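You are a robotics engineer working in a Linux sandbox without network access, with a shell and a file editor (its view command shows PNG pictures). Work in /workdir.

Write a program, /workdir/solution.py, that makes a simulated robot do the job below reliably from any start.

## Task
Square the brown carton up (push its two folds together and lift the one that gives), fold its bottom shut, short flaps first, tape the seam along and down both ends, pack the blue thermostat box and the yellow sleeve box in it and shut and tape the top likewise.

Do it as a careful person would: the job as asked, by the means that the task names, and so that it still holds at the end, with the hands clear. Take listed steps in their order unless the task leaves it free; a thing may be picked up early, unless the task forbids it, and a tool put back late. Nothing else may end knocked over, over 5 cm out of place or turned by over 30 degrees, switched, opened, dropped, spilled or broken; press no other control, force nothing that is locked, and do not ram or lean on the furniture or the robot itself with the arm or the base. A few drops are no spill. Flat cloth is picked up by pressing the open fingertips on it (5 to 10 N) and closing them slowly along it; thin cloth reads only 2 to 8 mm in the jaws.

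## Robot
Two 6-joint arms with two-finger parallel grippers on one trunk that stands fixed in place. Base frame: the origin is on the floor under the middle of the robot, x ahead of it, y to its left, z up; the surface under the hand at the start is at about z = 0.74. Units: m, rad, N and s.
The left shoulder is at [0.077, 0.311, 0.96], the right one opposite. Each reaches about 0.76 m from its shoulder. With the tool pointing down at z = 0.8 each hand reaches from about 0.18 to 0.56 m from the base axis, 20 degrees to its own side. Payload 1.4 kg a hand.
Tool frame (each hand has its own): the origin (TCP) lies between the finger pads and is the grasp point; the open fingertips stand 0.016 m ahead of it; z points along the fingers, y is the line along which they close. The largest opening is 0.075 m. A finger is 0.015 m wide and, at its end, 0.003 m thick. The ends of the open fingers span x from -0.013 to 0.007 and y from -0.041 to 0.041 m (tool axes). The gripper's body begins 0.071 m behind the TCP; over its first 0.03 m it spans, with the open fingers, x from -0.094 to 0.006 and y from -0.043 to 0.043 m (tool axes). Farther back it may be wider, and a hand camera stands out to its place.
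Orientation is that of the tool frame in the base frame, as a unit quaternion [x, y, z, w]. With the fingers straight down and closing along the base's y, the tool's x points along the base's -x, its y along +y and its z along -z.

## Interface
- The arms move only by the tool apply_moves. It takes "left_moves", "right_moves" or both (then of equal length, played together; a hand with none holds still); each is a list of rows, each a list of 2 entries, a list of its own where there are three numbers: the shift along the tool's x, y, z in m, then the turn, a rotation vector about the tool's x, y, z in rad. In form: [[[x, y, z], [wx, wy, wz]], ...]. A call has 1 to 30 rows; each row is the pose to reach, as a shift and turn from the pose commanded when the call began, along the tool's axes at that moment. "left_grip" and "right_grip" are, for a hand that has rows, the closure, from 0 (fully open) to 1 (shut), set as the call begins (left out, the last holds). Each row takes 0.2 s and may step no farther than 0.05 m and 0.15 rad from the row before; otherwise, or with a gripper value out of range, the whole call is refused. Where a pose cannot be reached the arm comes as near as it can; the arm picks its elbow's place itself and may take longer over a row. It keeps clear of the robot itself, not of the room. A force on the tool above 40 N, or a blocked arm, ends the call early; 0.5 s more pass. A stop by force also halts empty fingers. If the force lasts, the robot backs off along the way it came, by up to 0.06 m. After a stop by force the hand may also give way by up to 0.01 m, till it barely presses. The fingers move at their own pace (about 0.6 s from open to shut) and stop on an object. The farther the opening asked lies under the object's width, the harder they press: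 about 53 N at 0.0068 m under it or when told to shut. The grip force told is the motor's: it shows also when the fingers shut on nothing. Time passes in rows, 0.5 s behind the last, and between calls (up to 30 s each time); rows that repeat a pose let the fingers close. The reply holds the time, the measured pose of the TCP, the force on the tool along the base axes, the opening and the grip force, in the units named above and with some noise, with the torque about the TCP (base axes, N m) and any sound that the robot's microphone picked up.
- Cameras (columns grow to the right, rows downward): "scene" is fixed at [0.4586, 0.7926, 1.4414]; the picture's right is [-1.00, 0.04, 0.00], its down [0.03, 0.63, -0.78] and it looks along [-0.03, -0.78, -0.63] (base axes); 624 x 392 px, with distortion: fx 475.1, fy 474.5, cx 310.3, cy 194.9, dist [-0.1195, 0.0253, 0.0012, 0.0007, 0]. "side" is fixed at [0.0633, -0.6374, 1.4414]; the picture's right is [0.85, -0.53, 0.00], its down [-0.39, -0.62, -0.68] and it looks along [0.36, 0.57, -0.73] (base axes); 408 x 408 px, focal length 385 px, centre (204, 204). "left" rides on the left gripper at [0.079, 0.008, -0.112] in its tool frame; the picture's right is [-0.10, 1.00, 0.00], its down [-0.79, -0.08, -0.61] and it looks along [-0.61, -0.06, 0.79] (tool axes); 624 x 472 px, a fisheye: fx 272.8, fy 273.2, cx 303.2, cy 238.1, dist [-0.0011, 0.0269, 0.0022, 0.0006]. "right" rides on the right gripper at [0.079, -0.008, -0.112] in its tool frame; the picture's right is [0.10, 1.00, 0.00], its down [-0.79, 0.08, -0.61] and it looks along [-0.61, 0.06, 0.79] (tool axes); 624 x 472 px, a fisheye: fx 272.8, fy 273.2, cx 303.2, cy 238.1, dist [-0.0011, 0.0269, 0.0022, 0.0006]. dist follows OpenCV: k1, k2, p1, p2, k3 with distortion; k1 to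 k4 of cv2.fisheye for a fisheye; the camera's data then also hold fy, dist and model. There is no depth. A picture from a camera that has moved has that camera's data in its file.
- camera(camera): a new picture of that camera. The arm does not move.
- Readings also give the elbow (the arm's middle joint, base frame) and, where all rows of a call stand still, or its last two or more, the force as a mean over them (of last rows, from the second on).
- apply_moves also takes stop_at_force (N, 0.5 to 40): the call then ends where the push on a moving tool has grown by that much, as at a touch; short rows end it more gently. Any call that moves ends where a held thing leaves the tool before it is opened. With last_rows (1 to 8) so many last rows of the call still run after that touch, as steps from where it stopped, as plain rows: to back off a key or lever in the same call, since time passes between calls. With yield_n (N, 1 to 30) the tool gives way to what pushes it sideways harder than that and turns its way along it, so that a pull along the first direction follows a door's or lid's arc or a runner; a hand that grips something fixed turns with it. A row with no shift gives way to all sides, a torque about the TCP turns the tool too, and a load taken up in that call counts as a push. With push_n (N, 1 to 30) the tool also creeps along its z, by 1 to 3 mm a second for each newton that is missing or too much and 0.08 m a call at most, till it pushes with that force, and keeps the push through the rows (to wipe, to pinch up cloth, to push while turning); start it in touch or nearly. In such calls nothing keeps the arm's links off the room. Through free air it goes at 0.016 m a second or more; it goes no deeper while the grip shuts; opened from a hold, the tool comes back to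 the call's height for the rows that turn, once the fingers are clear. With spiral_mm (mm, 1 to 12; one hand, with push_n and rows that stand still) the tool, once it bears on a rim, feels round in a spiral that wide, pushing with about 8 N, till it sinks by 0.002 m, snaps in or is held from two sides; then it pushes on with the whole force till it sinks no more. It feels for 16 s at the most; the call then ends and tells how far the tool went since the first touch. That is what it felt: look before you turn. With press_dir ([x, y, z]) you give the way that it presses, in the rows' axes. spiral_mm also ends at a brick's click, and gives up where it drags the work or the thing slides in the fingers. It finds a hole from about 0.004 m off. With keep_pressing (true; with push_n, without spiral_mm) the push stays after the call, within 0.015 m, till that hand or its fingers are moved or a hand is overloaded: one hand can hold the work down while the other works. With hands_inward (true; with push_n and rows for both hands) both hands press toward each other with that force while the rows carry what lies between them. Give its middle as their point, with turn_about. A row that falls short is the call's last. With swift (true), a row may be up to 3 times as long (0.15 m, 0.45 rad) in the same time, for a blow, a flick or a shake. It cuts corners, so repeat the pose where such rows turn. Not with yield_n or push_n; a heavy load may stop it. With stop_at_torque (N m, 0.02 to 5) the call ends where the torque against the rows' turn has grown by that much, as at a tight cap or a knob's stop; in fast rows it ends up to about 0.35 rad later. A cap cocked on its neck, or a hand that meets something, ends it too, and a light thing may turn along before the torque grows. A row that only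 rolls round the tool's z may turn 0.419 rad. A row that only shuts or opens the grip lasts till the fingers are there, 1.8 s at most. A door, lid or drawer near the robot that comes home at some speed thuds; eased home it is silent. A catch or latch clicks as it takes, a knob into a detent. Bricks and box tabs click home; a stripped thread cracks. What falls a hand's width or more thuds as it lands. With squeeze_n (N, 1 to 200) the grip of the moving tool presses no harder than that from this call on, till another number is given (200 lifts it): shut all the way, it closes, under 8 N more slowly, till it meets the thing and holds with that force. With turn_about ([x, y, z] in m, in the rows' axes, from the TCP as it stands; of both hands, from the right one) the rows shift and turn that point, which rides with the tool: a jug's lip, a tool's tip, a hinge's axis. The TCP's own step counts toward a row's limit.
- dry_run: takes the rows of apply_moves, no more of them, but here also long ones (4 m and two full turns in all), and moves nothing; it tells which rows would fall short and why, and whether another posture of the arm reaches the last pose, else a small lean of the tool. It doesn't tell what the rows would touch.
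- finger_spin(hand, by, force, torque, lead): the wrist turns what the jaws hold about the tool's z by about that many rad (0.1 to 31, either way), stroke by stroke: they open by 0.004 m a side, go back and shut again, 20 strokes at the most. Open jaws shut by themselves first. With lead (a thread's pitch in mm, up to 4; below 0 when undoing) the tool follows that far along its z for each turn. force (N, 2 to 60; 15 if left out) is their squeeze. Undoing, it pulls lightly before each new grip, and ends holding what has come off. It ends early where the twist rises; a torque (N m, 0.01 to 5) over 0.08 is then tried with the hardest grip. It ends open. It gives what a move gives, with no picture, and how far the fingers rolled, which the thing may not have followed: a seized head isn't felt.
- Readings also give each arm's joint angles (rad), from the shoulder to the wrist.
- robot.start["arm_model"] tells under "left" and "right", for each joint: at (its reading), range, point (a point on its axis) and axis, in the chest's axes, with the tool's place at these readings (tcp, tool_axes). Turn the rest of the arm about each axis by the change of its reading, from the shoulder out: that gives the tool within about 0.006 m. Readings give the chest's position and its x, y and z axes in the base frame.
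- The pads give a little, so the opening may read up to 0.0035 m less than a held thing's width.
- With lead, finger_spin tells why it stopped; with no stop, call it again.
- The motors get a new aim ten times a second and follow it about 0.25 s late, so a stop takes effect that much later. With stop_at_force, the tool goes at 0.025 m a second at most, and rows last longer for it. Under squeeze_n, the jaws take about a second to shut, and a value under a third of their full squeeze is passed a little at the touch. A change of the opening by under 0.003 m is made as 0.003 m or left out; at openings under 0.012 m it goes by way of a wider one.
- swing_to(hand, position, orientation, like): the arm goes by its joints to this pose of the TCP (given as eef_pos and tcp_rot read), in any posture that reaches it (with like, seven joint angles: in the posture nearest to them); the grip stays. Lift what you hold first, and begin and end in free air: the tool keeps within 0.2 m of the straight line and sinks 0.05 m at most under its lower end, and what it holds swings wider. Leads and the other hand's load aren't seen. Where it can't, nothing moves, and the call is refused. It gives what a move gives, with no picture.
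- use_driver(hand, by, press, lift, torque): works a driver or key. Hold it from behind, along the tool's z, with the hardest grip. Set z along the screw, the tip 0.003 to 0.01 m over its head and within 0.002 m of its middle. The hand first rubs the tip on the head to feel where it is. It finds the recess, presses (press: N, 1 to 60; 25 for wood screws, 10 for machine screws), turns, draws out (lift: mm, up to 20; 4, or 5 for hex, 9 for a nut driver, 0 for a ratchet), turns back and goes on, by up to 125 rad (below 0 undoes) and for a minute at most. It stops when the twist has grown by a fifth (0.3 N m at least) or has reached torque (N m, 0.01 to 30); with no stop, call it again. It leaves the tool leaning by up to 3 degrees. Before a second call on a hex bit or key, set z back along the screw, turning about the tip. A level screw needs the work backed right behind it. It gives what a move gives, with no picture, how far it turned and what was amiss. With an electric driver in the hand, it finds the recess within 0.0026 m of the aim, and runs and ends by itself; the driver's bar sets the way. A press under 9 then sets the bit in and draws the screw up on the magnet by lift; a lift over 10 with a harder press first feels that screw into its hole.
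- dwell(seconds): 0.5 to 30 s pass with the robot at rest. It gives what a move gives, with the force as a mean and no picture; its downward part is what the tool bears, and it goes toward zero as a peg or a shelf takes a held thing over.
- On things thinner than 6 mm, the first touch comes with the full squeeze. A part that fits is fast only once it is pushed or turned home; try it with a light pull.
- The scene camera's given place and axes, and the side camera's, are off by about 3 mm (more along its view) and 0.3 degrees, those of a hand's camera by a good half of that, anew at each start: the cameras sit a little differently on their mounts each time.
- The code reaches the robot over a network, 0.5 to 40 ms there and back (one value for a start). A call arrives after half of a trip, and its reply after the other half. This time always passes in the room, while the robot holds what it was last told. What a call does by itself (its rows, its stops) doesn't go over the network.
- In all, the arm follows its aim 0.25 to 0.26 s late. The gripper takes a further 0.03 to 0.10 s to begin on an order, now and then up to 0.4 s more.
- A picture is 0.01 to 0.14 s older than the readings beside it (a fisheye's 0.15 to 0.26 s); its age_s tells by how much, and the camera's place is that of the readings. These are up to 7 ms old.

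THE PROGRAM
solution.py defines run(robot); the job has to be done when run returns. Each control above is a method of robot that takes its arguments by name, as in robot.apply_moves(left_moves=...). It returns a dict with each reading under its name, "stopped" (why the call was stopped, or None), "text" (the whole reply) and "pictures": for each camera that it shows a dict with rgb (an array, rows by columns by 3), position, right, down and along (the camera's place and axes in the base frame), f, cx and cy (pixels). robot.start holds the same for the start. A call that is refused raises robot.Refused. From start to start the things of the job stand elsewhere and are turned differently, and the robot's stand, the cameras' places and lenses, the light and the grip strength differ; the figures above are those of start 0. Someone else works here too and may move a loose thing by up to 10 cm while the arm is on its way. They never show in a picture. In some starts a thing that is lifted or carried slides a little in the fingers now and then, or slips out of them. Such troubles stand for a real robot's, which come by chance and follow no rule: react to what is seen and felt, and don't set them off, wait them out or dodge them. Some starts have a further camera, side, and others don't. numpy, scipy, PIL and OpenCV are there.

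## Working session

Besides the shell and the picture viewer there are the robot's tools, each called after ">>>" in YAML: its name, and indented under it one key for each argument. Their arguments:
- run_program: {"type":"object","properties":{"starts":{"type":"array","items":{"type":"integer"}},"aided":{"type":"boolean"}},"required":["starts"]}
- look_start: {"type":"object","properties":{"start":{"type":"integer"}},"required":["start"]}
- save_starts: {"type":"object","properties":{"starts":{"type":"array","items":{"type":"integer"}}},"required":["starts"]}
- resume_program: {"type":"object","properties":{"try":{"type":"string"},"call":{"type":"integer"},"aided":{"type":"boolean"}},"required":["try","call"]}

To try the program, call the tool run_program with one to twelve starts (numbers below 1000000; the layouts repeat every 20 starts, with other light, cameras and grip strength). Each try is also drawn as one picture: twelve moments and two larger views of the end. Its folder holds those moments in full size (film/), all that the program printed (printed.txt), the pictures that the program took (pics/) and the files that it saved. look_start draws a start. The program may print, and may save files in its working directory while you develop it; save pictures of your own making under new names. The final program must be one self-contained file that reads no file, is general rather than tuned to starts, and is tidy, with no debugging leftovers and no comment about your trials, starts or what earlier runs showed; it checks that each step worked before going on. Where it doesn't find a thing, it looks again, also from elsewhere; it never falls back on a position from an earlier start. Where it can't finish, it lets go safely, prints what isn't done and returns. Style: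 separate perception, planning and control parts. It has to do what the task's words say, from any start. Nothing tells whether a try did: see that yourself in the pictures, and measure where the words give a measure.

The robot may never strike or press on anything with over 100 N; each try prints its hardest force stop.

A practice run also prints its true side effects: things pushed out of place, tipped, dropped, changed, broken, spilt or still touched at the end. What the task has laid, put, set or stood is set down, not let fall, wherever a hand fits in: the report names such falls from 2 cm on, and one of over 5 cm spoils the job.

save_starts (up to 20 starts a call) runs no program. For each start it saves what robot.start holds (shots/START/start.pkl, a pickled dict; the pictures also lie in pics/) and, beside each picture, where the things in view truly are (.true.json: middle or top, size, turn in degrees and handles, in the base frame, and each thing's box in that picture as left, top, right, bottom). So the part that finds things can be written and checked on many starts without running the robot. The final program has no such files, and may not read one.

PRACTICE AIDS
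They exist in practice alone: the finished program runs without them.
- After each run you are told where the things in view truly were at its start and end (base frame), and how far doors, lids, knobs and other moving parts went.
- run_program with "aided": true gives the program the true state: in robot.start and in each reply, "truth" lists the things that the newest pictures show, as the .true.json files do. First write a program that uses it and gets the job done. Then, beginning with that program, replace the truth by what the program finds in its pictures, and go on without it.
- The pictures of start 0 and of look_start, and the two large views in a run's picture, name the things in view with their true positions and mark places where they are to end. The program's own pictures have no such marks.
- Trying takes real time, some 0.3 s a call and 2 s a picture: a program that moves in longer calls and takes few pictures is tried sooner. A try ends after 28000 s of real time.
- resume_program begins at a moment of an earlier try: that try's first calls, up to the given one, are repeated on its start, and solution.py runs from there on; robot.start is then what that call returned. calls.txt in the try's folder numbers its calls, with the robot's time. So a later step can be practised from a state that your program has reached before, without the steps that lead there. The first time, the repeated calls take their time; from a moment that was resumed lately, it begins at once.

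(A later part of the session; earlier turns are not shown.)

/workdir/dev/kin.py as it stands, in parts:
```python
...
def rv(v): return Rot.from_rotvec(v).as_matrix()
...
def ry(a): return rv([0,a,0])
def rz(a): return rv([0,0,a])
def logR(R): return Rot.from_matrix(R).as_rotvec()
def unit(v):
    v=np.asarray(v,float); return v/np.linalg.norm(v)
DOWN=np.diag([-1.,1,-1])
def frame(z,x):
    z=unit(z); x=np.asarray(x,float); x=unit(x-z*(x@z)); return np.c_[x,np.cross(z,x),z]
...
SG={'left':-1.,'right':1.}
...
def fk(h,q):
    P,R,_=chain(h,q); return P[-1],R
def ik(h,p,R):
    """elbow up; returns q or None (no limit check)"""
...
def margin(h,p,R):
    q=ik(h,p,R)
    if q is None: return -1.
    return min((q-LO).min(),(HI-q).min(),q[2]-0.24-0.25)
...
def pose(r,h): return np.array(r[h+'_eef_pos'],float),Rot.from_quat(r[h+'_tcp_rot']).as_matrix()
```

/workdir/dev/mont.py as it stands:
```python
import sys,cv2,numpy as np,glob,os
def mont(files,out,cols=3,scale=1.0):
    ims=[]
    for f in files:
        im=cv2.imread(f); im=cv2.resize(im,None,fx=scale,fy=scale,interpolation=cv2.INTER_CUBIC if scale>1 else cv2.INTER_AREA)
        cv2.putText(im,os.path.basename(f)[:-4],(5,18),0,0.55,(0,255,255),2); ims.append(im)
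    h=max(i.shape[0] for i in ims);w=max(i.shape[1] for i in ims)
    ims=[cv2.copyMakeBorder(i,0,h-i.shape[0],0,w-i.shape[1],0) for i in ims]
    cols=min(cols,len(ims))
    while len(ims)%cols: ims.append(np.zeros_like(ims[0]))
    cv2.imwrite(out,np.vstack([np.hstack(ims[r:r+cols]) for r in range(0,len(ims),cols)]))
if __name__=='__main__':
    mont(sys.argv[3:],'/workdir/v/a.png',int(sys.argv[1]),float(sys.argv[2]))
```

View /workdir/v/a.png

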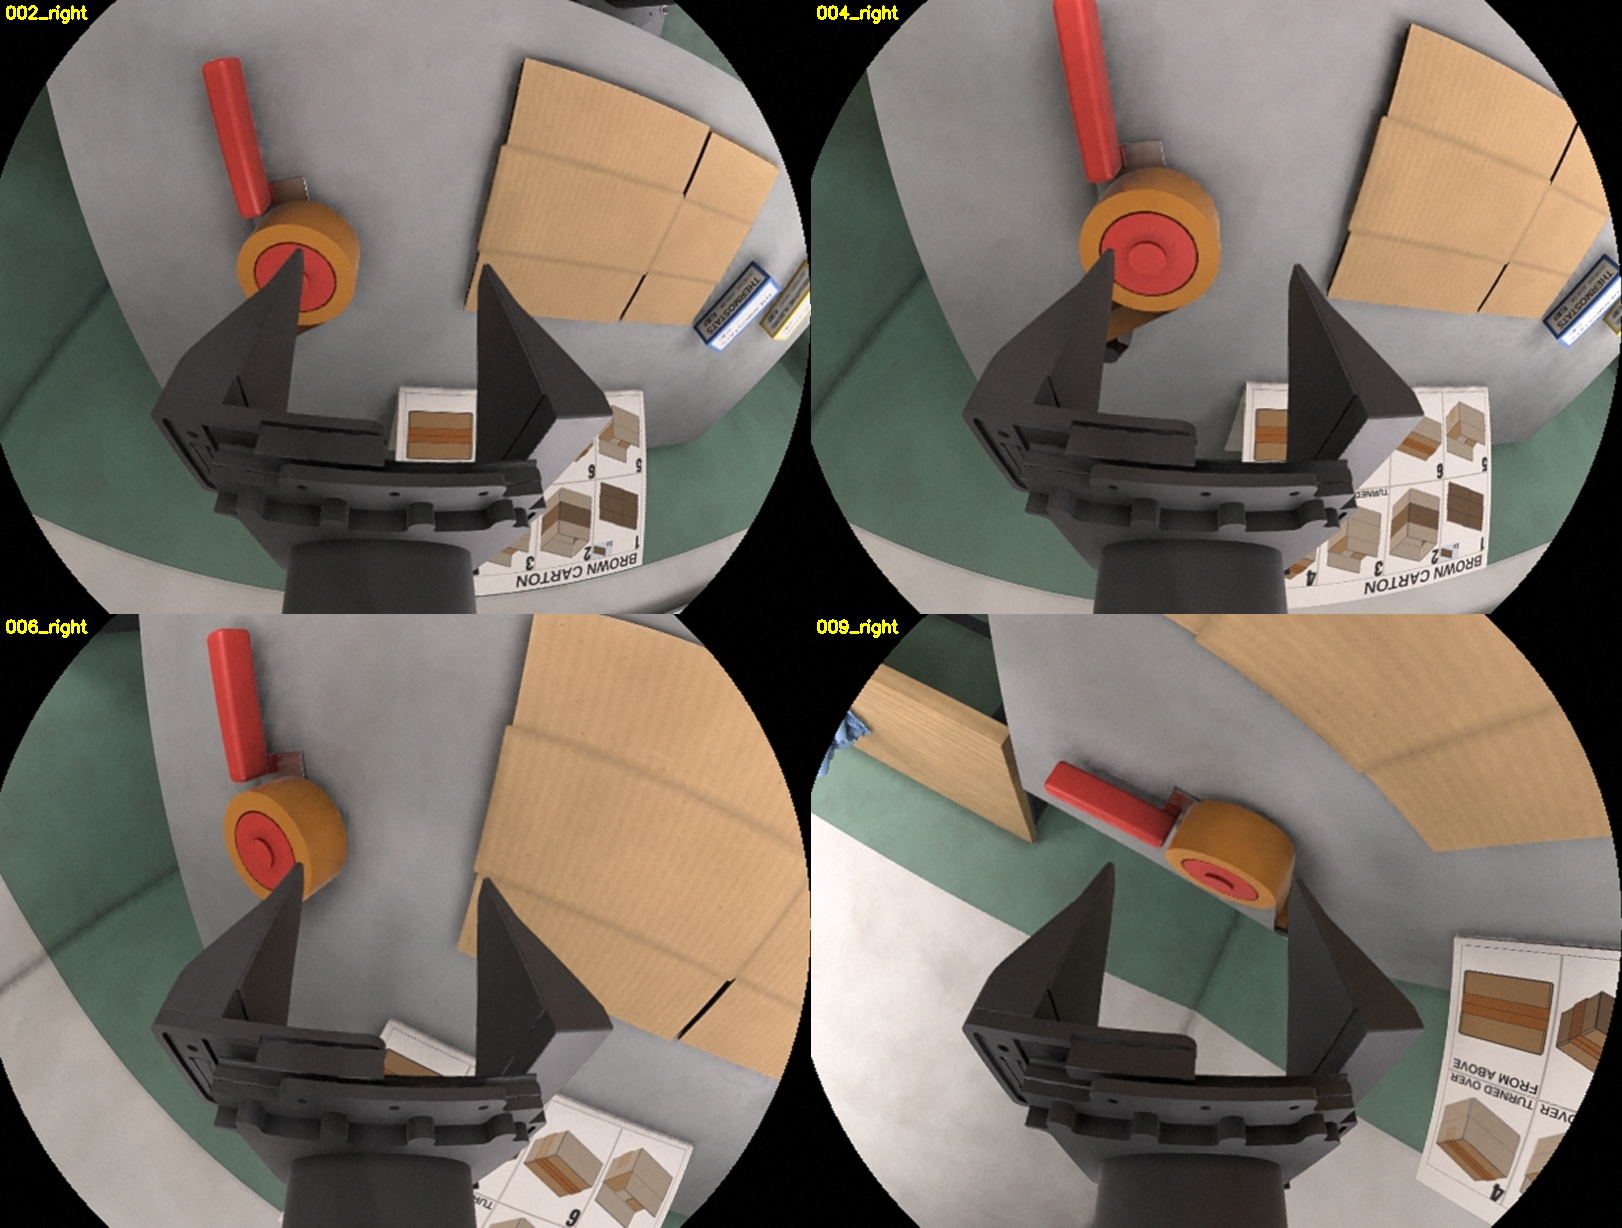

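```bash
cd /workdir/dev; cat > ctl.py <<'EOF'
import json,pickle,sys,os,cv2
LOGF=open('log.txt','a')
def log(*a):
    print(*a,file=LOGF,flush=True)
def path_rows(p0,R0,way,step=0.04,turn=0.12):
    out=[]; pa,Ra=p0,R0
    for pb,Rb in way:
        pb=np.asarray(pb,float); w=logR(Ra.T@Rb)
        n=int(max(1,np.ceil(np.linalg.norm(pb-pa)/step),np.ceil(np.linalg.norm(w)/turn)))
        for k in range(1,n+1): out.append((pa+(pb-pa)*k/n,Ra@rv(w*k/n)))
        pa,Ra=pb,Rb
    return out
class Bot:
    def __init__(s,robot):
        s.r=robot; s.last=robot.start; s.n=0
        if 'left_eef_pos' not in s.last: s.last=robot.dwell(seconds=0.5)
        s.cmd={h:pose(s.last,h) for h in SG}; s.truth={}
    def play(s,poses,grips={},**k):
        n=max(len(v) for v in poses.values())
        for h in poses:
            poses[h]=list(poses[h])+[poses[h][-1]]*(n-len(poses[h]))
            m=min(margin(h,*x) for x in poses[h])
            if m<0.02: log('LOW MARGIN',h,m,ik(h,*poses[h][-1]))
        for i in range(0,n,30):
            a={}
            for h,ps in poses.items():
                p0,R0=s.cmd[h]
                a[h+'_moves']=[[(R0.T@(p-p0)).tolist(),logR(R0.T@R).tolist()] for p,R in ps[i:i+30]]
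                if h in grips and grips[h] is not None: a[h+'_grip']=grips[h]
            r=s.r.apply_moves(**a,**k); s.last=r
            for h,ps in poses.items():
                s.cmd[h]=ps[i:i+30][-1]; pm,Rm=pose(r,h)
                log(' %s t=%.1f'%(h[0],r['clock']),'p',pm,'err',np.round((pm-s.cmd[h][0])*1000,1),np.round(logR(Rm@s.cmd[h][1].T)/D,1),'F',r[h+'_wrist_force'],'w',r[h+'_gripper_width'])
                if r['stopped'] or 'push_n' in k or 'yield_n' in k: s.cmd[h]=(pm,Rm)
            extra=[l for l in r['text'].split('\n') if not l.startswith(('clock','left_','right_','chest','left joints','right joints'))]
            if extra: log('   TEXT',extra)
            if r['stopped']: break
        return r
    def go(s,h,*way,grip=None,step=0.04,turn=0.12,hold=0,**k):
        ps=path_rows(*s.cmd[h],way,step,turn); return s.play({h:ps+[ps[-1]]*hold},{h:grip},**k)
    def both(s,left,right,lg=None,rg=None,step=0.04,turn=0.12,**k):
        return s.play({'left':path_rows(*s.cmd['left'],left,step,turn),'right':path_rows(*s.cmd['right'],right,step,turn)},{'left':lg,'right':rg},**k)
    def grip(s,h,g,n=4,**k): return s.play({h:[s.cmd[h]]*n},{h:g},**k)
    def swing(s,h,p,R):
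        q=ik(h,p,R)
        r=s.r.swing_to(hand=h,position=list(map(float,p)),orientation=Rot.from_matrix(R).as_quat().tolist(),like=[q[0],q[1],0.,*q[2:]]); s.last=r
        s.cmd[h]=(np.array(p,float),R); pm,Rm=pose(r,h)
        log(' swing',h,'err',np.round((pm-p)*1000,1),np.round(logR(Rm@R.T)/D,1),r['stopped'])
        if r['stopped']: s.cmd[h]=(pm,Rm)
        return r
    def cam(s,c,tag=''):
        r=s.r.camera(camera=c); p=r['pictures'][c]; s.n+=1
        for t in r.get('truth',[]): s.truth[t['name'].replace('brown carton ','')]=t
        nm='p%02d_%s_%s'%(s.n,c,tag)
        cv2.imwrite(nm+'.png',p['rgb'][:,:,::-1])
        pickle.dump(dict(pic=p,truth=r.get('truth'),last={k:v for k,v in s.last.items() if k not in('pictures','truth')}),open(nm+'.pkl','wb'))
        return p
    def tell(s,tag=''):
        for t in s.last.get('truth',[]): s.truth[t['name'].replace('brown carton ','')]=t
        T=s.truth; c=T.get('brown carton',{})
        log('#',tag,'carton',c.get('centre'),c.get('yaw'),c.get('tilt'),'|',' '.join('%s=%.0f'%(''.join(w[0] for w in k.split()),v['now']) for k,v in sorted(T.items()) if 'now' in v))
def look_from(h,c,target,up):
    """tool pose with the hand camera at c, looking at target a little above the fingers"""
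    al=unit(np.array(target)-c); Rc=frame(al,-np.array(up,float)) # columns: down, -right.., along
    Rt=frame([-0.35,0,0.94],[-0.94,0,-0.35])
    R=Rc@Rt.T
    return np.array(c)-R@[0.079,0,-0.112],R
EOF
cat > exp2.py <<'EOF'
def run(robot):
    b=Bot(robot)
    # gun at (0.386,-0.523) yaw 19; nose near (0.52,-0.51)
    for nm,p,R in [('top',[0.58,-0.50,0.85],ry(-15*D)@DOWN),
                   ('top2',[0.55,-0.45,0.83],rz(70*D)@ry(-5*D)@DOWN),
                   ('top3',[0.56,-0.52,0.80],ry(-10*D)@DOWN),
                   ('top4',[0.56,-0.41,0.77],rz(80*D)@ry(15*D)@DOWN),
                   ]:
        log(nm,margin('right',p,R))
        b.go('right',(b.cmd['right'][0]+[0,0,0.03],b.cmd['right'][1]),(np.array(p)+[0,0,0.04],R),(p,R)); b.cam('right',nm)
    b.go('right',([0.45,-0.41,0.9],DOWN),([0.38,-0.1,0.92],DOWN))
    R=frame([0.1,-1,-0.5],[0,0,1]); p=[0.43,0.10,0.92]; log(ik('left',p,R))
    b.swing('left',p,R); b.cam('left','grip');b.cam('scene');b.cam('side');b.cam('right')
    b.go('right',([0.38,-0.1,0.92],rz(-90*D)@DOWN));b.cam('left','grip2');b.cam('scene')
    b.grip('right',1);b.cam('left','grip3')
    b.go('right',([0.38,-0.1,0.92],DOWN));b.cam('left','grip4');b.cam('right')
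EOF
cat kin.py ctl.py exp2.py > ../solution.py
```

```text
(no output)
```

>>> run_program:
  starts: [10]

```text
start 10: the program ran to its end; ended at 16 s after 22 calls; force stops 0; side effects: none; picture: runs/003_start10/film.png
truly, at the start (base frame, m): brown carton middle [0.343, -0.192, 0.742], turned -74.0 degrees; blue thermostat box middle [0.449, 0.044, 0.76], turned -178.0 degrees; brown carton inside top [0.3, -0.204, 0.818], turned -74.0 degrees; yellow sleeve box middle [0.391, 0.171, 0.76], turned 54.0 degrees; brown carton back wall middle [0.383, -0.337, 0.751], turned to 178.0 degrees (shut 90.0, open 0.0); brown carton back top flap middle [0.469, -0.313, 0.751], turned to 0.0 degrees (shut 90.0, open 0.0); brown carton back bottom flap middle [0.298, -0.36, 0.751], turned to 0.0 degrees (shut 90.0, open 0.0); brown carton left wall middle [0.335, -0.163, 0.748], turned to 2.0 degrees (shut 90.0, open 0.0); brown carton front top flap middle [0.428, -0.168, 0.742], turned to 0.0 degrees (shut 90.0, open 0.0); brown carton right bottom flap middle [0.309, -0.388, 0.744], turned to -0.0 degrees (shut 90.0, open 0.0); brown carton left top flap middle [0.417, -0.14, 0.748], turned to 0.0 degrees (shut 90.0, open 0.0); brown carton front bottom flap middle [0.257, -0.216, 0.742], turned to 0.0 degrees (shut 90.0, open 0.0); brown carton left bottom flap middle [0.253, -0.186, 0.748], turned to 0.0 degrees (shut 90.0, open 0.0); red tape gun middle [0.386, -0.523, 0.769], turned 19.0 degrees; leaflet middle [0.71, -0.196, 0.873], turned -93.0 degrees
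truly, at the end (base frame, m): brown carton middle [0.343, -0.192, 0.742], turned -74.0 degrees; blue thermostat box middle [0.449, 0.044, 0.76], turned -178.0 degrees; brown carton inside top [0.3, -0.204, 0.818], turned -74.0 degrees; yellow sleeve box middle [0.391, 0.171, 0.76], turned 54.0 degrees; brown carton left top flap middle [0.417, -0.14, 0.748], turned to 0.0 degrees (shut 90.0, open 0.0); leaflet middle [0.71, -0.196, 0.873], turned -93.0 degrees; brown carton front top flap middle [0.428, -0.168, 0.742], turned to 0.0 degrees (shut 90.0, open 0.0); brown carton left wall middle [0.335, -0.163, 0.748], turned to 2.0 degrees (shut 90.0, open 0.0); brown carton back top flap middle [0.469, -0.313, 0.751], turned to 0.0 degrees (shut 90.0, open 0.0); brown carton left bottom flap middle [0.253, -0.186, 0.748], turned to 0.0 degrees (shut 90.0, open 0.0); brown carton back wall middle [0.383, -0.337, 0.751], turned to 178.0 degrees (shut 90.0, open 0.0); brown carton front bottom flap middle [0.257, -0.216, 0.742], turned to 0.0 degrees (shut 90.0, open 0.0); red tape gun middle [0.386, -0.523, 0.769], turned 19.0 degrees; brown carton back bottom flap middle [0.298, -0.36, 0.751], turned to 0.0 degrees (shut 90.0, open 0.0); brown carton right bottom flap middle [0.309, -0.388, 0.744], turned to -0.0 degrees (shut 90.0, open 0.0)
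truly, parts that move: brown carton back wall turns from 90 (shut) to 0 (open) degrees: 178 at the start, 178 to 178 on the way, 178 at the end; brown carton back top flap turns from 90 (shut) to 0 (open) degrees: 0 at the start, 0 to 0 on the way, 0 at the end; brown carton back bottom flap turns from 90 (shut) to 0 (open) degrees: 0 at the start, 0 to 0 on the way, 0 at the end; brown carton left wall turns from 90 (shut) to 0 (open) degrees: 2 at the start, 2 to 2 on the way, 2 at the end; brown carton front top flap turns from 90 (shut) to 0 (open) degrees: 0 at the start, 0 to 0 on the way, 0 at the end; brown carton right bottom flap turns from 90 (shut) to 0 (open) degrees: -0 at the start, -0 to -0 on the way, -0 at the end; brown carton left top flap turns from 90 (shut) to 0 (open) degrees: 0 at the start, 0 to 0 on the way, 0 at the end; brown carton front bottom flap turns from 90 (shut) to 0 (open) degrees: 0 at the start, 0 to 0 on the way, 0 at the end
```

```bash
cd /workdir/dev; cat ../runs/003_start10/log.txt | cut -c1-200; python3 mont.py 2 1.4 ../runs/003_start10/p0[1-4]*.png; cp ../v/a.png ../v/b.png;  python3 mont.py 3 1.0 ../runs/003_start10/p0[5679]*.png ../runs/003_start10/p1[12]*.png
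```

```text
top -1.0
LOW MARGIN right -1.0 None
 r t=2.2 p [ 0.547  -0.4617  0.9087] err [-33.   38.3  58.7] [-0.6  1.3 -0.4] F [-3.0, 1.2, 0.5] w 0.0751
   TEXT ['right hand out of reach, approached as far as the arm can: row 8 (row 8: joint 4 at its end (1 is at the shoulder); short by 0.02 m and 0.017 rad)']
top2 0.12988166973246962
LOW MARGIN right -1.0 [-0.2401  1.1595  0.6199  1.3527  1.484  -1.4614]
 r t=3.0 p [ 0.5475 -0.4618  0.9099] err [ -2.5 -11.8  79.9] [  4.7  -8.2 -70.1] F [-2.1, 0.0, 0.5] w 0.0751
   TEXT ['right hand out of reach, approached as far as the arm can: row 1 (row 1: joint 4 at its end (1 is at the shoulder); short by 0.029 m and 0.0 rad)']
top3 -1.0
LOW MARGIN right -1.0 None
 r t=3.8 p [ 0.5465 -0.4616  0.9136] err [-13.5  58.4 113.6] [-0.9 -3.9 -0.1] F [0.7, -1.1, -3.5] w 0.0751
   TEXT ['right hand out of reach, approached as far as the arm can: row 1 (row 1: joint 4 at its end (1 is at the shoulder); short by 0.024 m and 0.0 rad)']
top4 0.2676395318309599
LOW MARGIN right -1.0 [-0.05    1.2515  0.7576  1.1657  1.8305 -1.4419]
 r t=4.5 p [ 0.5437 -0.4606  0.9244] err [-16.3 -50.6 154.4] [ 19.7 -25.  -78. ] F [-0.4, 0.0, -0.6] w 0.0751
   TEXT ['right hand out of reach, approached as far as the arm can: row 1 (row 1: joint 4 at its end (1 is at the shoulder); short by 0.02 m and 0.0 rad)']
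 r t=8.3 p [ 0.5812 -0.2973  1.1001] err [ 201.2 -197.3  180.1] [ 22.1 -27.2 -77.2] F [-4.2, 1.1, -3.0] w 0.0751
   TEXT ['right hand out of reach, approached as far as the arm can: row 16 (row 16: joint 4 at its end (1 is at the shoulder); short by 0.026 m and 0.0 rad)']
[0.0913 0.4811 2.0705 0.2255 0.497  1.9803]
 swing left err [0.2 0.5 0.2] [ 0.3 -0.3  0.2] None
 r t=12.1 p [ 0.5643 -0.2993  1.094 ] err [ 184.3 -199.3  174. ] [  7.6 -27.2 -31.3] F [-6.9, 0.3, -4.8] w 0.0751
   TEXT ['right hand out of reach, approached as far as the arm can: row 8 (row 8: joint 6 at its end (1 is at the shoulder); short by 0.002 m and 0.157 rad)']
 r t=13.9 p [ 0.5646 -0.2985  1.094 ] err [ 184.6 -198.5  174. ] [  7.7 -27.3 -31.3] F [1.0, -0.3, 0.2] w 0.0
 r t=16.1 p [ 0.5763 -0.3008  1.0976] err [ 196.3 -200.8  177.6] [ 21.  -26.9 -75.5] F [3.1, -0.2, -1.0] w 0.0
   TEXT ['right hand out of reach, approached as far as the arm can: row 8 (row 8: joint 4 at its end (1 is at the shoulder); short by 0.002 m and 0.105 rad)']
```

View /workdir/v/b.png

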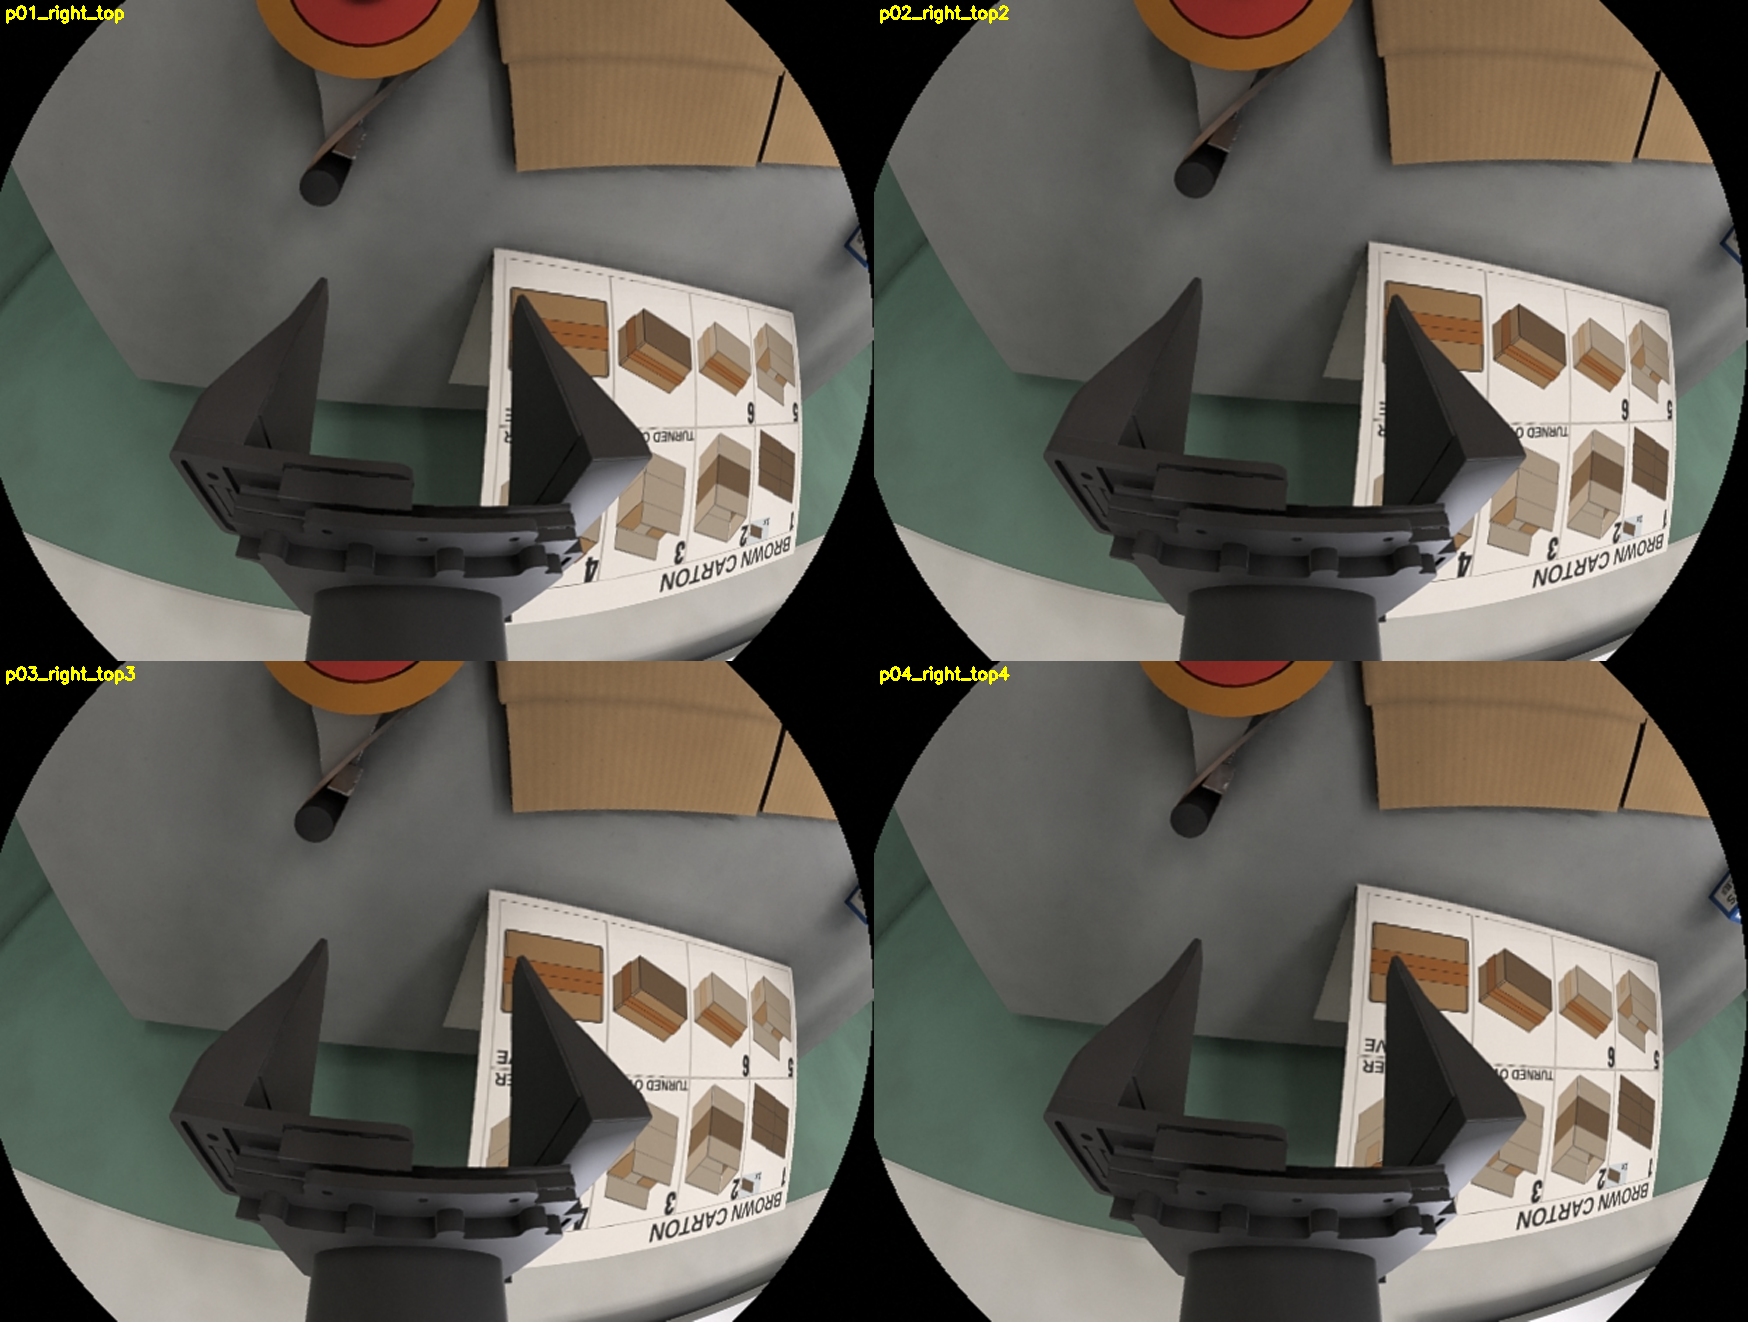

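View /workdir/v/a.png

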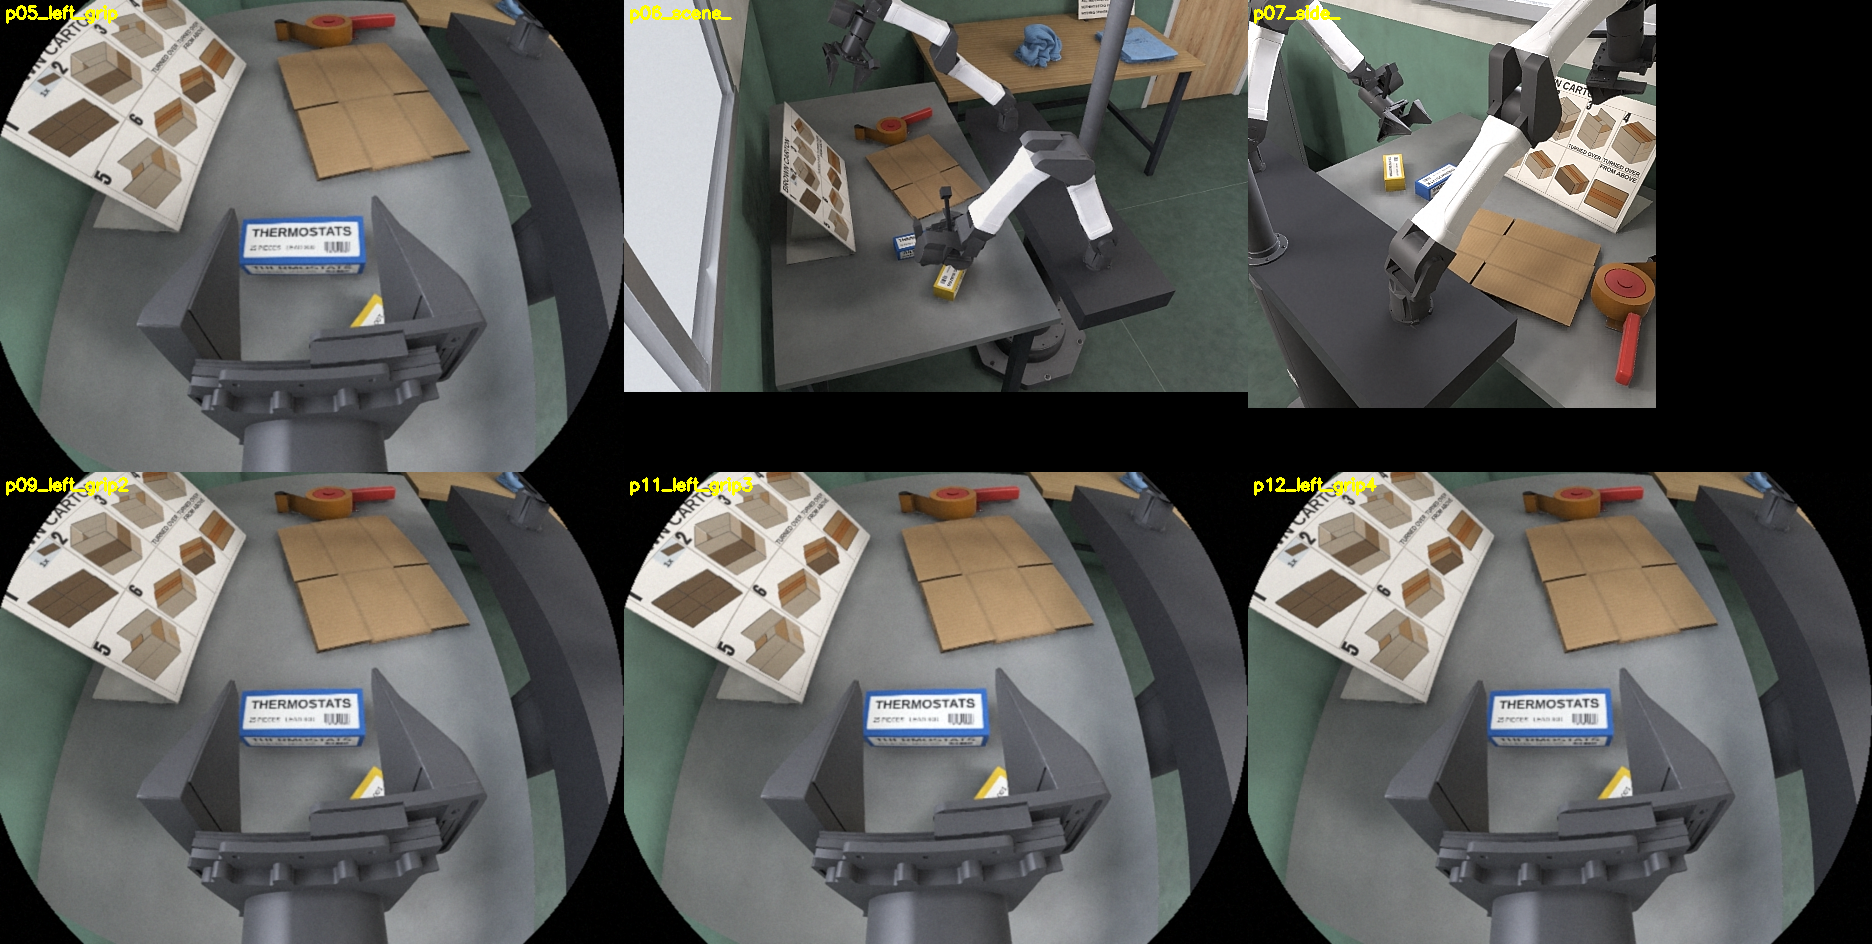

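```bash
cd /workdir/dev; python3 - <<'EOF'
s=open('ctl.py').read()
s=s.replace("if m<0.02: log('LOW MARGIN',h,m,ik(h,*poses[h][-1]))","""if m<0.0:
                bad=[x for x in poses[h] if margin(h,*x)<0][0]; log('LOW MARGIN',h,m,bad[0],ik(h,*bad))
                if not MOCK: raise SystemExit('margin')""")
s=s.replace("if r['stopped'] or 'push_n'","if 'out of reach' in r['text'] and not r['stopped']: r['stopped']='reach'\n                if r['stopped'] or 'push_n'")
s=s.replace("LOGF=open('log.txt','a')","LOGF=open('log.txt','w'); MOCK=False")
s=s[:s.index('def look_from')]
s+='''
def cam_dir(u,v):
    th=np.hypot(u,v); d=np.array([u,v,0])*np.sinc(th/np.pi)+[0,0,np.cos(th)]
    return np.c_[[0,1,0],[-.79,0,-.61],[-.61,0,.79]]@d
def view_pose(h,c,target,zmin=0.76):
    """tool pose with the camera at c that has the target in the upper part of the picture"""
    c=np.array(c,float); al=unit(np.array(target)-c); best=(-9,)
    for u in (-.5,-.25,0,.25,.5):
      for v in (-.55,-.4,-.25):
        for a in np.arange(0,360,10)*D:
            R=frame(al,np.cross(al,[.1,.2,1]))@rz(a)@frame(cam_dir(u,v),[1,0,0]).T
            p=c-R@[0.079,0,-0.112]
            if min(p[2]+0.016*R[2,2]-0.045*abs(R[2,1]),(p+R@[-.094,0,-.071])[2]-0.06*abs(R[2,1]))<zmin: continue
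            m=min(margin(h,p,R),0.2)-0.05*abs(u)
            if m>best[0]: best=(m,p,R)
    log('view',best[0]); return best[1:]
def jway(h,A,B,n=None):
    qa,qb=ik(h,*A),ik(h,*B); n=n or int(max(2,np.abs(qb-qa).max()/0.1))
    return [fk(h,qa+(qb-qa)*k/n) for k in range(1,n+1)]
'''
open('ctl.py','w').write(s)
EOF
cat > mock.py <<'EOF'
import sys,pickle,numpy as np,os
os.makedirs('/tmp/mock',exist_ok=True); os.chdir('/tmp/mock')
ns={}; exec(compile(open('/workdir/solution.py').read(),'solution.py','exec'),ns); ns['MOCK']=True
from scipy.spatial.transform import Rotation as Rot
class M:
    class Refused(Exception): pass
    def __init__(s,a):
        if a.isdigit(): s.start=pickle.load(open(f'/workdir/shots/{a}/start.pkl','rb'))
        else:
            s.start=pickle.load(open('/workdir/shots/0/start.pkl','rb')); d=pickle.load(open(a,'rb')); s.start.update(d['last']); s.start['truth']=d['truth'] or []
        if a.isdigit():
            import json,glob
            s.start['truth']=[t for f in glob.glob(f'/workdir/shots/{a}/pics/*.true.json') for t in json.load(open(f))['things']]
        s.cur=dict(s.start); s.cur['text']=''
    def set(s,h,p,R):
        s.cur[h+'_eef_pos']=list(p); s.cur[h+'_tcp_rot']=Rot.from_matrix(R).as_quat().tolist()
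        q=ns['ik'](h,p,R)
        if q is not None: s.cur[h+'_joint angles']=[q[0],q[1],0,*q[2:]]
    def apply_moves(s,**k):
        for h in('left','right'):
            if h+'_moves' in k:
                p,R=ns['pose'](s.cur,h); d,w=k[h+'_moves'][-1]; s.set(h,p+R@d,R@Rot.from_rotvec(w).as_matrix())
        return dict(s.cur)
    def swing_to(s,hand,position,orientation,like=None):
        s.set(hand,np.array(position),Rot.from_quat(orientation).as_matrix()); return dict(s.cur)
    def camera(s,camera): return dict(s.cur)
    def dwell(s,seconds): return dict(s.cur)
ns['run'](M(sys.argv[1])); ns['LOGF'].close()
print(''.join(l for l in open('log.txt') if not l.startswith((' r t=',' l t=',' swing','#'))))
EOF
cat > exp2.py <<'EOF'
def run(robot):
    b=Bot(robot)
    # gun at (0.386,-0.523) yaw 19; nose near (0.52,-0.50)
    N=np.array([0.515,-0.485,0.77])
    for nm,c in [('top',[0.0,0,0.13]),('l',[-0.01,0.09,0.09]),('f',[0.05,0.06,0.1]),('r',[-0.02,-0.08,0.11])]:
        p,R=view_pose('right',N+c,N,0.805)
        b.go('right',*jway('right',b.cmd['right'],([0.42,-0.45,0.92],DOWN)))
        b.go('right',*jway('right',b.cmd['right'],(p,R))); b.cam('right',nm)
    b.go('right',*jway('right',b.cmd['right'],([0.42,-0.45,0.92],DOWN)),([0.38,-0.1,0.92],DOWN))
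    p,R=view_pose('left',[0.40,0.2,1.05],[0.40,-0.1,0.98],0.9)
    b.swing('left',p,R); b.cam('left','grip')
    b.go('right',([0.38,-0.1,0.92],rz(-70*D)@DOWN));b.cam('left','grip2')
    b.grip('right',1);b.cam('left','grip3')
    b.go('right',([0.38,-0.1,0.92],DOWN));b.cam('left','grip4');b.cam('right')
    b.go('right',([0.38,-0.1,0.92],rz(90*D)@DOWN));b.cam('left','grip5')
EOF
cat kin.py ctl.py exp2.py > ../solution.py; python3 mock.py 10
```

```text
Traceback (most recent call last):
  File "/workdir/dev/mock.py", line 28, in <module>
    ns['run'](M(sys.argv[1])); ns['LOGF'].close()
    ~~~~~~~~~^^^^^^^^^^^^^^^^
  File "solution.py", line 137, in run
    p,R=view_pose('right',N+c,N,0.805)
    ^^^
ValueError: not enough values to unpack (expected 2, got 0)
```

```bash
cd /workdir/dev; cat > exp3.py <<'EOF'
def run(robot):
    b=Bot(robot); b.cam('scene'); T=b.truth; c=T['brown carton']
    C=np.array(c['centre']); C[2]=0.74; Q=rz((c['yaw']+90)*D)
    W=lambda x,y,z: C+Q@[x,y,z]
    RL=Q@frame([0.3,-0.3,-1],[0,-1,0]); RR=Q@frame([0,0.5,-1],[0,1,0])
    tip=lambda P,R: (P-R@[0.005,0,0.016],R)
    b.both(jway('left',b.cmd['left'],tip(W(0,0.125,0.15),RL)),jway('right',b.cmd['right'],tip(W(0,-0.28,0.15),RR)),1,1)
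    b.both([tip(W(0,0.125,0.03),RL)],[tip(W(0,-0.28,0.03),RR)])
    b.cam('left');b.cam('right')
    b.go('left',tip(W(0,0.125,-0.02),RL),stop_at_force=8)
    b.go('right',tip(W(0,-0.28,-0.02),RR),stop_at_force=8)
    b.cam('left');b.cam('right');b.cam('scene');b.tell()
    zl=(b.cmd['left'][0]+RL@[0.005,0,0.016])[2]-0.74; zr=(b.cmd['right'][0]+RR@[0.005,0,0.016])[2]-0.74; log(zl,zr)
    b.both([tip(W(0,0.105,zl+0.002),RL)],[tip(W(0,-0.26,zr+0.002),RR)],step=0.005); b.cam('right'); b.tell()
    for y in (-0.255,-0.25,-0.245,-0.24):
        b.go('right',tip(W(0,y,zr+0.002),RR),step=0.003); b.cam('right'); b.tell(y)
    b.cam('left');b.cam('scene')
EOF
cat kin.py ctl.py exp3.py > ../solution.py; python3 mock.py 19
```

```text
LOW MARGIN left -0.21493363880214078 [0.4013 0.0167 0.9067] [0.5996 0.3049 1.8682 0.5971 1.5553 2.068 ]
   TEXT ['']
LOW MARGIN left -0.21493363880214078 [ 0.389  -0.0182  0.8634] [0.6891 0.3921 1.9648 0.3838 1.5536 2.2744]
   TEXT ['']
LOW MARGIN left -0.21493363880214078 [ 0.389  -0.0182  0.7584] [0.6891 0.6639 2.0623 0.0146 1.5536 2.2744]
   TEXT ['']
   TEXT ['']
-0.020000000000000018 -0.020000000000000018
LOW MARGIN left -0.2507608186821524 [ 0.3892 -0.0222  0.7338] [ 0.6971  0.7481  2.0473 -0.0549  1.5568  2.2818]
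   TEXT ['']
   TEXT ['']
   TEXT ['']
   TEXT ['']
   TEXT ['']
```

```bash
cd /workdir/dev; sed -i 's/RL=Q@frame(\[0.3,-0.3,-1\],\[0,-1,0\])/RL=Q@frame([0.2,-0.35,-1],[-1,0,0])/' exp3.py; sed -i "s/if not l.startswith((' r t=',/if not l.startswith(('   TEXT',' r t=',/" mock.py; cat kin.py ctl.py exp3.py > ../solution.py; python3 mock.py 19
```

```text
-0.020000000000000018 -0.020000000000000018
```

>>> run_program:
  starts: [19]
  aided: true

```text
start 19: the program ran to its end; ended at 16 s after 22 calls; force stops 0; side effects: carton is still touched; carton right is still touched; picture: runs/004_start19/film.png
truly, at the start (base frame, m): brown carton middle [0.4, -0.152, 0.742], turned -87.0 degrees; blue thermostat box middle [0.406, 0.105, 0.76], turned -89.0 degrees; brown carton inside top [0.356, -0.154, 0.818], turned -87.0 degrees; yellow sleeve box middle [0.52, 0.207, 0.76], turned -124.0 degrees; brown carton left bottom flap middle [0.314, -0.127, 0.748], turned to 0.0 degrees (shut 90.0, open 0.0); brown carton front bottom flap middle [0.312, -0.157, 0.742], turned to 0.0 degrees (shut 90.0, open 0.0); brown carton left wall middle [0.399, -0.122, 0.748], turned to 2.0 degrees (shut 90.0, open 0.0); brown carton back bottom flap middle [0.32, -0.306, 0.751], turned to 0.0 degrees (shut 90.0, open 0.0); brown carton left top flap middle [0.484, -0.118, 0.748], turned to 0.0 degrees (shut 90.0, open 0.0); brown carton back wall middle [0.408, -0.302, 0.751], turned to 178.0 degrees (shut 90.0, open 0.0); brown carton front top flap middle [0.489, -0.147, 0.742], turned to 0.0 degrees (shut 90.0, open 0.0); brown carton right bottom flap middle [0.325, -0.336, 0.744], turned to -0.0 degrees (shut 90.0, open 0.0); brown carton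 right wall middle [0.41, -0.332, 0.744], turned to 2.0 degrees (shut 90.0, open 0.0); brown carton back top flap middle [0.497, -0.297, 0.751], turned to 0.0 degrees (shut 90.0, open 0.0)
truly, at the end (base frame, m): brown carton middle [0.4, -0.146, 0.742], turned -86.0 degrees; blue thermostat box middle [0.406, 0.105, 0.76], turned -89.0 degrees; brown carton inside top [0.356, -0.15, 0.819], turned -86.0 degrees; yellow sleeve box middle [0.52, 0.207, 0.76], turned -124.0 degrees; brown carton left wall middle [0.398, -0.116, 0.748], turned to 2.0 degrees (shut 90.0, open 0.0); brown carton right wall middle [0.414, -0.326, 0.744], turned to 2.0 degrees (shut 90.0, open 0.0); brown carton left top flap middle [0.483, -0.11, 0.748], turned to 0.0 degrees (shut 90.0, open 0.0); brown carton back wall middle [0.412, -0.296, 0.751], turned to 178.0 degrees (shut 90.0, open 0.0); brown carton left bottom flap middle [0.313, -0.123, 0.748], turned to 0.0 degrees (shut 90.0, open 0.0); brown carton right bottom flap middle [0.329, -0.332, 0.744], turned to -0.0 degrees (shut 90.0, open 0.0); brown carton front top flap middle [0.489, -0.139, 0.742], turned to 0.0 degrees (shut 90.0, open 0.0); brown carton back top flap middle [0.5, -0.289, 0.751], turned to 0.0 degrees (shut 90.0, open 0.0); brown carton front bottom flap middle [0.312, -0.153, 0.742], turned to 0.0 degrees (shut 90.0, open 0.0); brown carton back bottom flap middle [0.323, -0.302, 0.751], turned to 0.0 degrees (shut 90.0, open 0.0); red tape gun middle [0.515, -0.572, 0.769], turned 17.0 degrees; leaflet middle [0.773, -0.123, 0.873], turned -98.0 degrees
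truly, parts that move: brown carton left bottom flap turns from 90 (shut) to 0 (open) degrees: 0 at the start, 0 to 0 on the way, 0 at the end; brown carton front bottom flap turns from 90 (shut) to 0 (open) degrees: 0 at the start, 0 to 0 on the way, 0 at the end; brown carton left wall turns from 90 (shut) to 0 (open) degrees: 2 at the start, 2 to 2 on the way, 2 at the end; brown carton back bottom flap turns from 90 (shut) to 0 (open) degrees: 0 at the start, 0 to 0 on the way, 0 at the end; brown carton left top flap turns from 90 (shut) to 0 (open) degrees: 0 at the start, 0 to 0 on the way, 0 at the end; brown carton back wall turns from 90 (shut) to 0 (open) degrees: 178 at the start, 178 to 178 on the way, 178 at the end; brown carton front top flap turns from 90 (shut) to 0 (open) degrees: 0 at the start, 0 to 0 on the way, 0 at the end; brown carton right bottom flap turns from 90 (shut) to 0 (open) degrees: -0 at the start, -0 to -0 on the way, -0 at the end
```

```bash
cd /workdir/dev; cat > show.sh <<'EOF'
#!/bin/bash
# show.sh cols scale pattern...   (last run)
R=$(ls -d /workdir/runs/* | tail -1); c=$1; s=$2; shift; shift
F=""; for p in "$@"; do F="$F $(ls $R/$p*.png)"; done
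python3 /workdir/dev/mont.py $c $s $F
EOF
cat > lg.sh <<'EOF'
#!/bin/bash
R=$(ls -d /workdir/runs/* | tail -1); echo $R; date; cut -c1-230 $R/log.txt
EOF
chmod +x *.sh; ./lg.sh; ./show.sh 3 1 p04 p05 p06 p11 p12 p13
```

```text
/workdir/runs/004_start19
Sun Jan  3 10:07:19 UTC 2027
 l t=5.0 p [ 0.3955 -0.018   0.9051] err [ 0.4  3.6 -0.6] [ 0.4 -0.1 -0.3] F [-5.6, 4.4, -1.1] w 0.0
 r t=5.0 p [ 0.4164 -0.448   0.9002] err [ 1.1 -4.8 -1.9] [-0.6 -0.7  0.3] F [-6.2, 5.1, -0.7] w 0.0
 l t=6.1 p [ 0.3962 -0.0213  0.786 ] err [1.1 0.3 0.3] [ 0.1 -0.3 -0.1] F [-0.9, 0.3, 2.7] w 0.0
 r t=6.1 p [ 0.415  -0.4436  0.7828] err [-0.3 -0.4  0.7] [-0.3 -0.   0.2] F [-0.8, -0.3, 1.5] w 0.0
 l t=8.6 p [ 0.3954 -0.0216  0.7537] err [ 0.3 -0.  18. ] [-0.5  0.2 -0.2] F [3.6, -0.8, 0.9] w 0.0
   TEXT ["stopped in row 2 (left hand): the force on the tool changed by as much as was asked; the commanded pose now lies on the row's line, as far along as the tool got"]
 r t=10.6 p [ 0.4143 -0.4433  0.7549] err [-1.  -0.1 22.8] [0.1 0.3 0.1] F [5.1, -3.6, 0.0] w 0.0
   TEXT ["stopped in row 2 (right hand): the force on the tool changed by as much as was asked; the commanded pose now lies on the row's line, as far along as the tool got"]
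#  carton [0.4, -0.152, 0.742] -87.0 0 | bbf=0 btf=0 bw=178 fbf=0 ftf=0 lbf=0 ltf=0 lw=2 rbf=-0 rtf=-0 rw=2
-0.0020150523281956545 0.002825232921501164
 l t=12.2 p [ 0.396  -0.0362  0.7557] err [-0.2  5.3  0. ] [ 1.1  0.3 -0.2] F [-4.1, 6.8, 5.7] w 0.0
 r t=12.2 p [ 0.4174 -0.4299  0.7551] err [ 3.2 -6.6 -1.8] [-1.4 -0.8  0.3] F [4.7, -9.9, 1.3] w 0.0
#  carton [0.4, -0.151, 0.742] -87.0 0 | bbf=0 btf=0 bw=178 fbf=0 ftf=0 lbf=0 ltf=0 lw=2 rbf=-0 rtf=-0 rw=2
 r t=13.2 p [ 0.4181 -0.4291  0.7551] err [  4.1 -10.8  -1.8] [-2.2 -1.2  0.4] F [3.0, -9.9, 3.0] w 0.0
# -0.255 carton [0.4, -0.151, 0.742] -87.0 0 | bbf=0 btf=0 bw=178 fbf=0 ftf=0 lbf=0 ltf=0 lw=2 rbf=-0 rtf=-0 rw=2
 r t=14.1 p [ 0.4205 -0.4264  0.755 ] err [  6.8 -13.1  -1.9] [-3.  -2.   0.2] F [2.6, -13.7, 5.9] w 0.0
# -0.25 carton [0.401, -0.15, 0.742] -87.0 0 | bbf=0 btf=0 bw=178 fbf=0 ftf=0 lbf=0 ltf=0 lw=2 rbf=-0 rtf=-0 rw=2
 r t=15.1 p [ 0.421  -0.425   0.7553] err [  7.6 -16.7  -1.6] [-4.1 -2.5  0.3] F [2.1, -13.3, 7.1] w 0.0
# -0.245 carton [0.401, -0.149, 0.742] -86.0 0 | bbf=0 btf=0 bw=178 fbf=0 ftf=0 lbf=0 ltf=0 lw=2 rbf=-0 rtf=-0 rw=2
 r t=16.0 p [ 0.4229 -0.4214  0.7551] err [  9.7 -18.1  -1.8] [-4.3 -2.7  0.3] F [3.2, -15.2, 7.7] w 0.0
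# -0.24 carton [0.4, -0.146, 0.742] -86.0 0 | bbf=0 btf=0 bw=178 fbf=0 ftf=0 lbf=0 ltf=0 lw=2 rbf=-0 rtf=-0 rw=2
```

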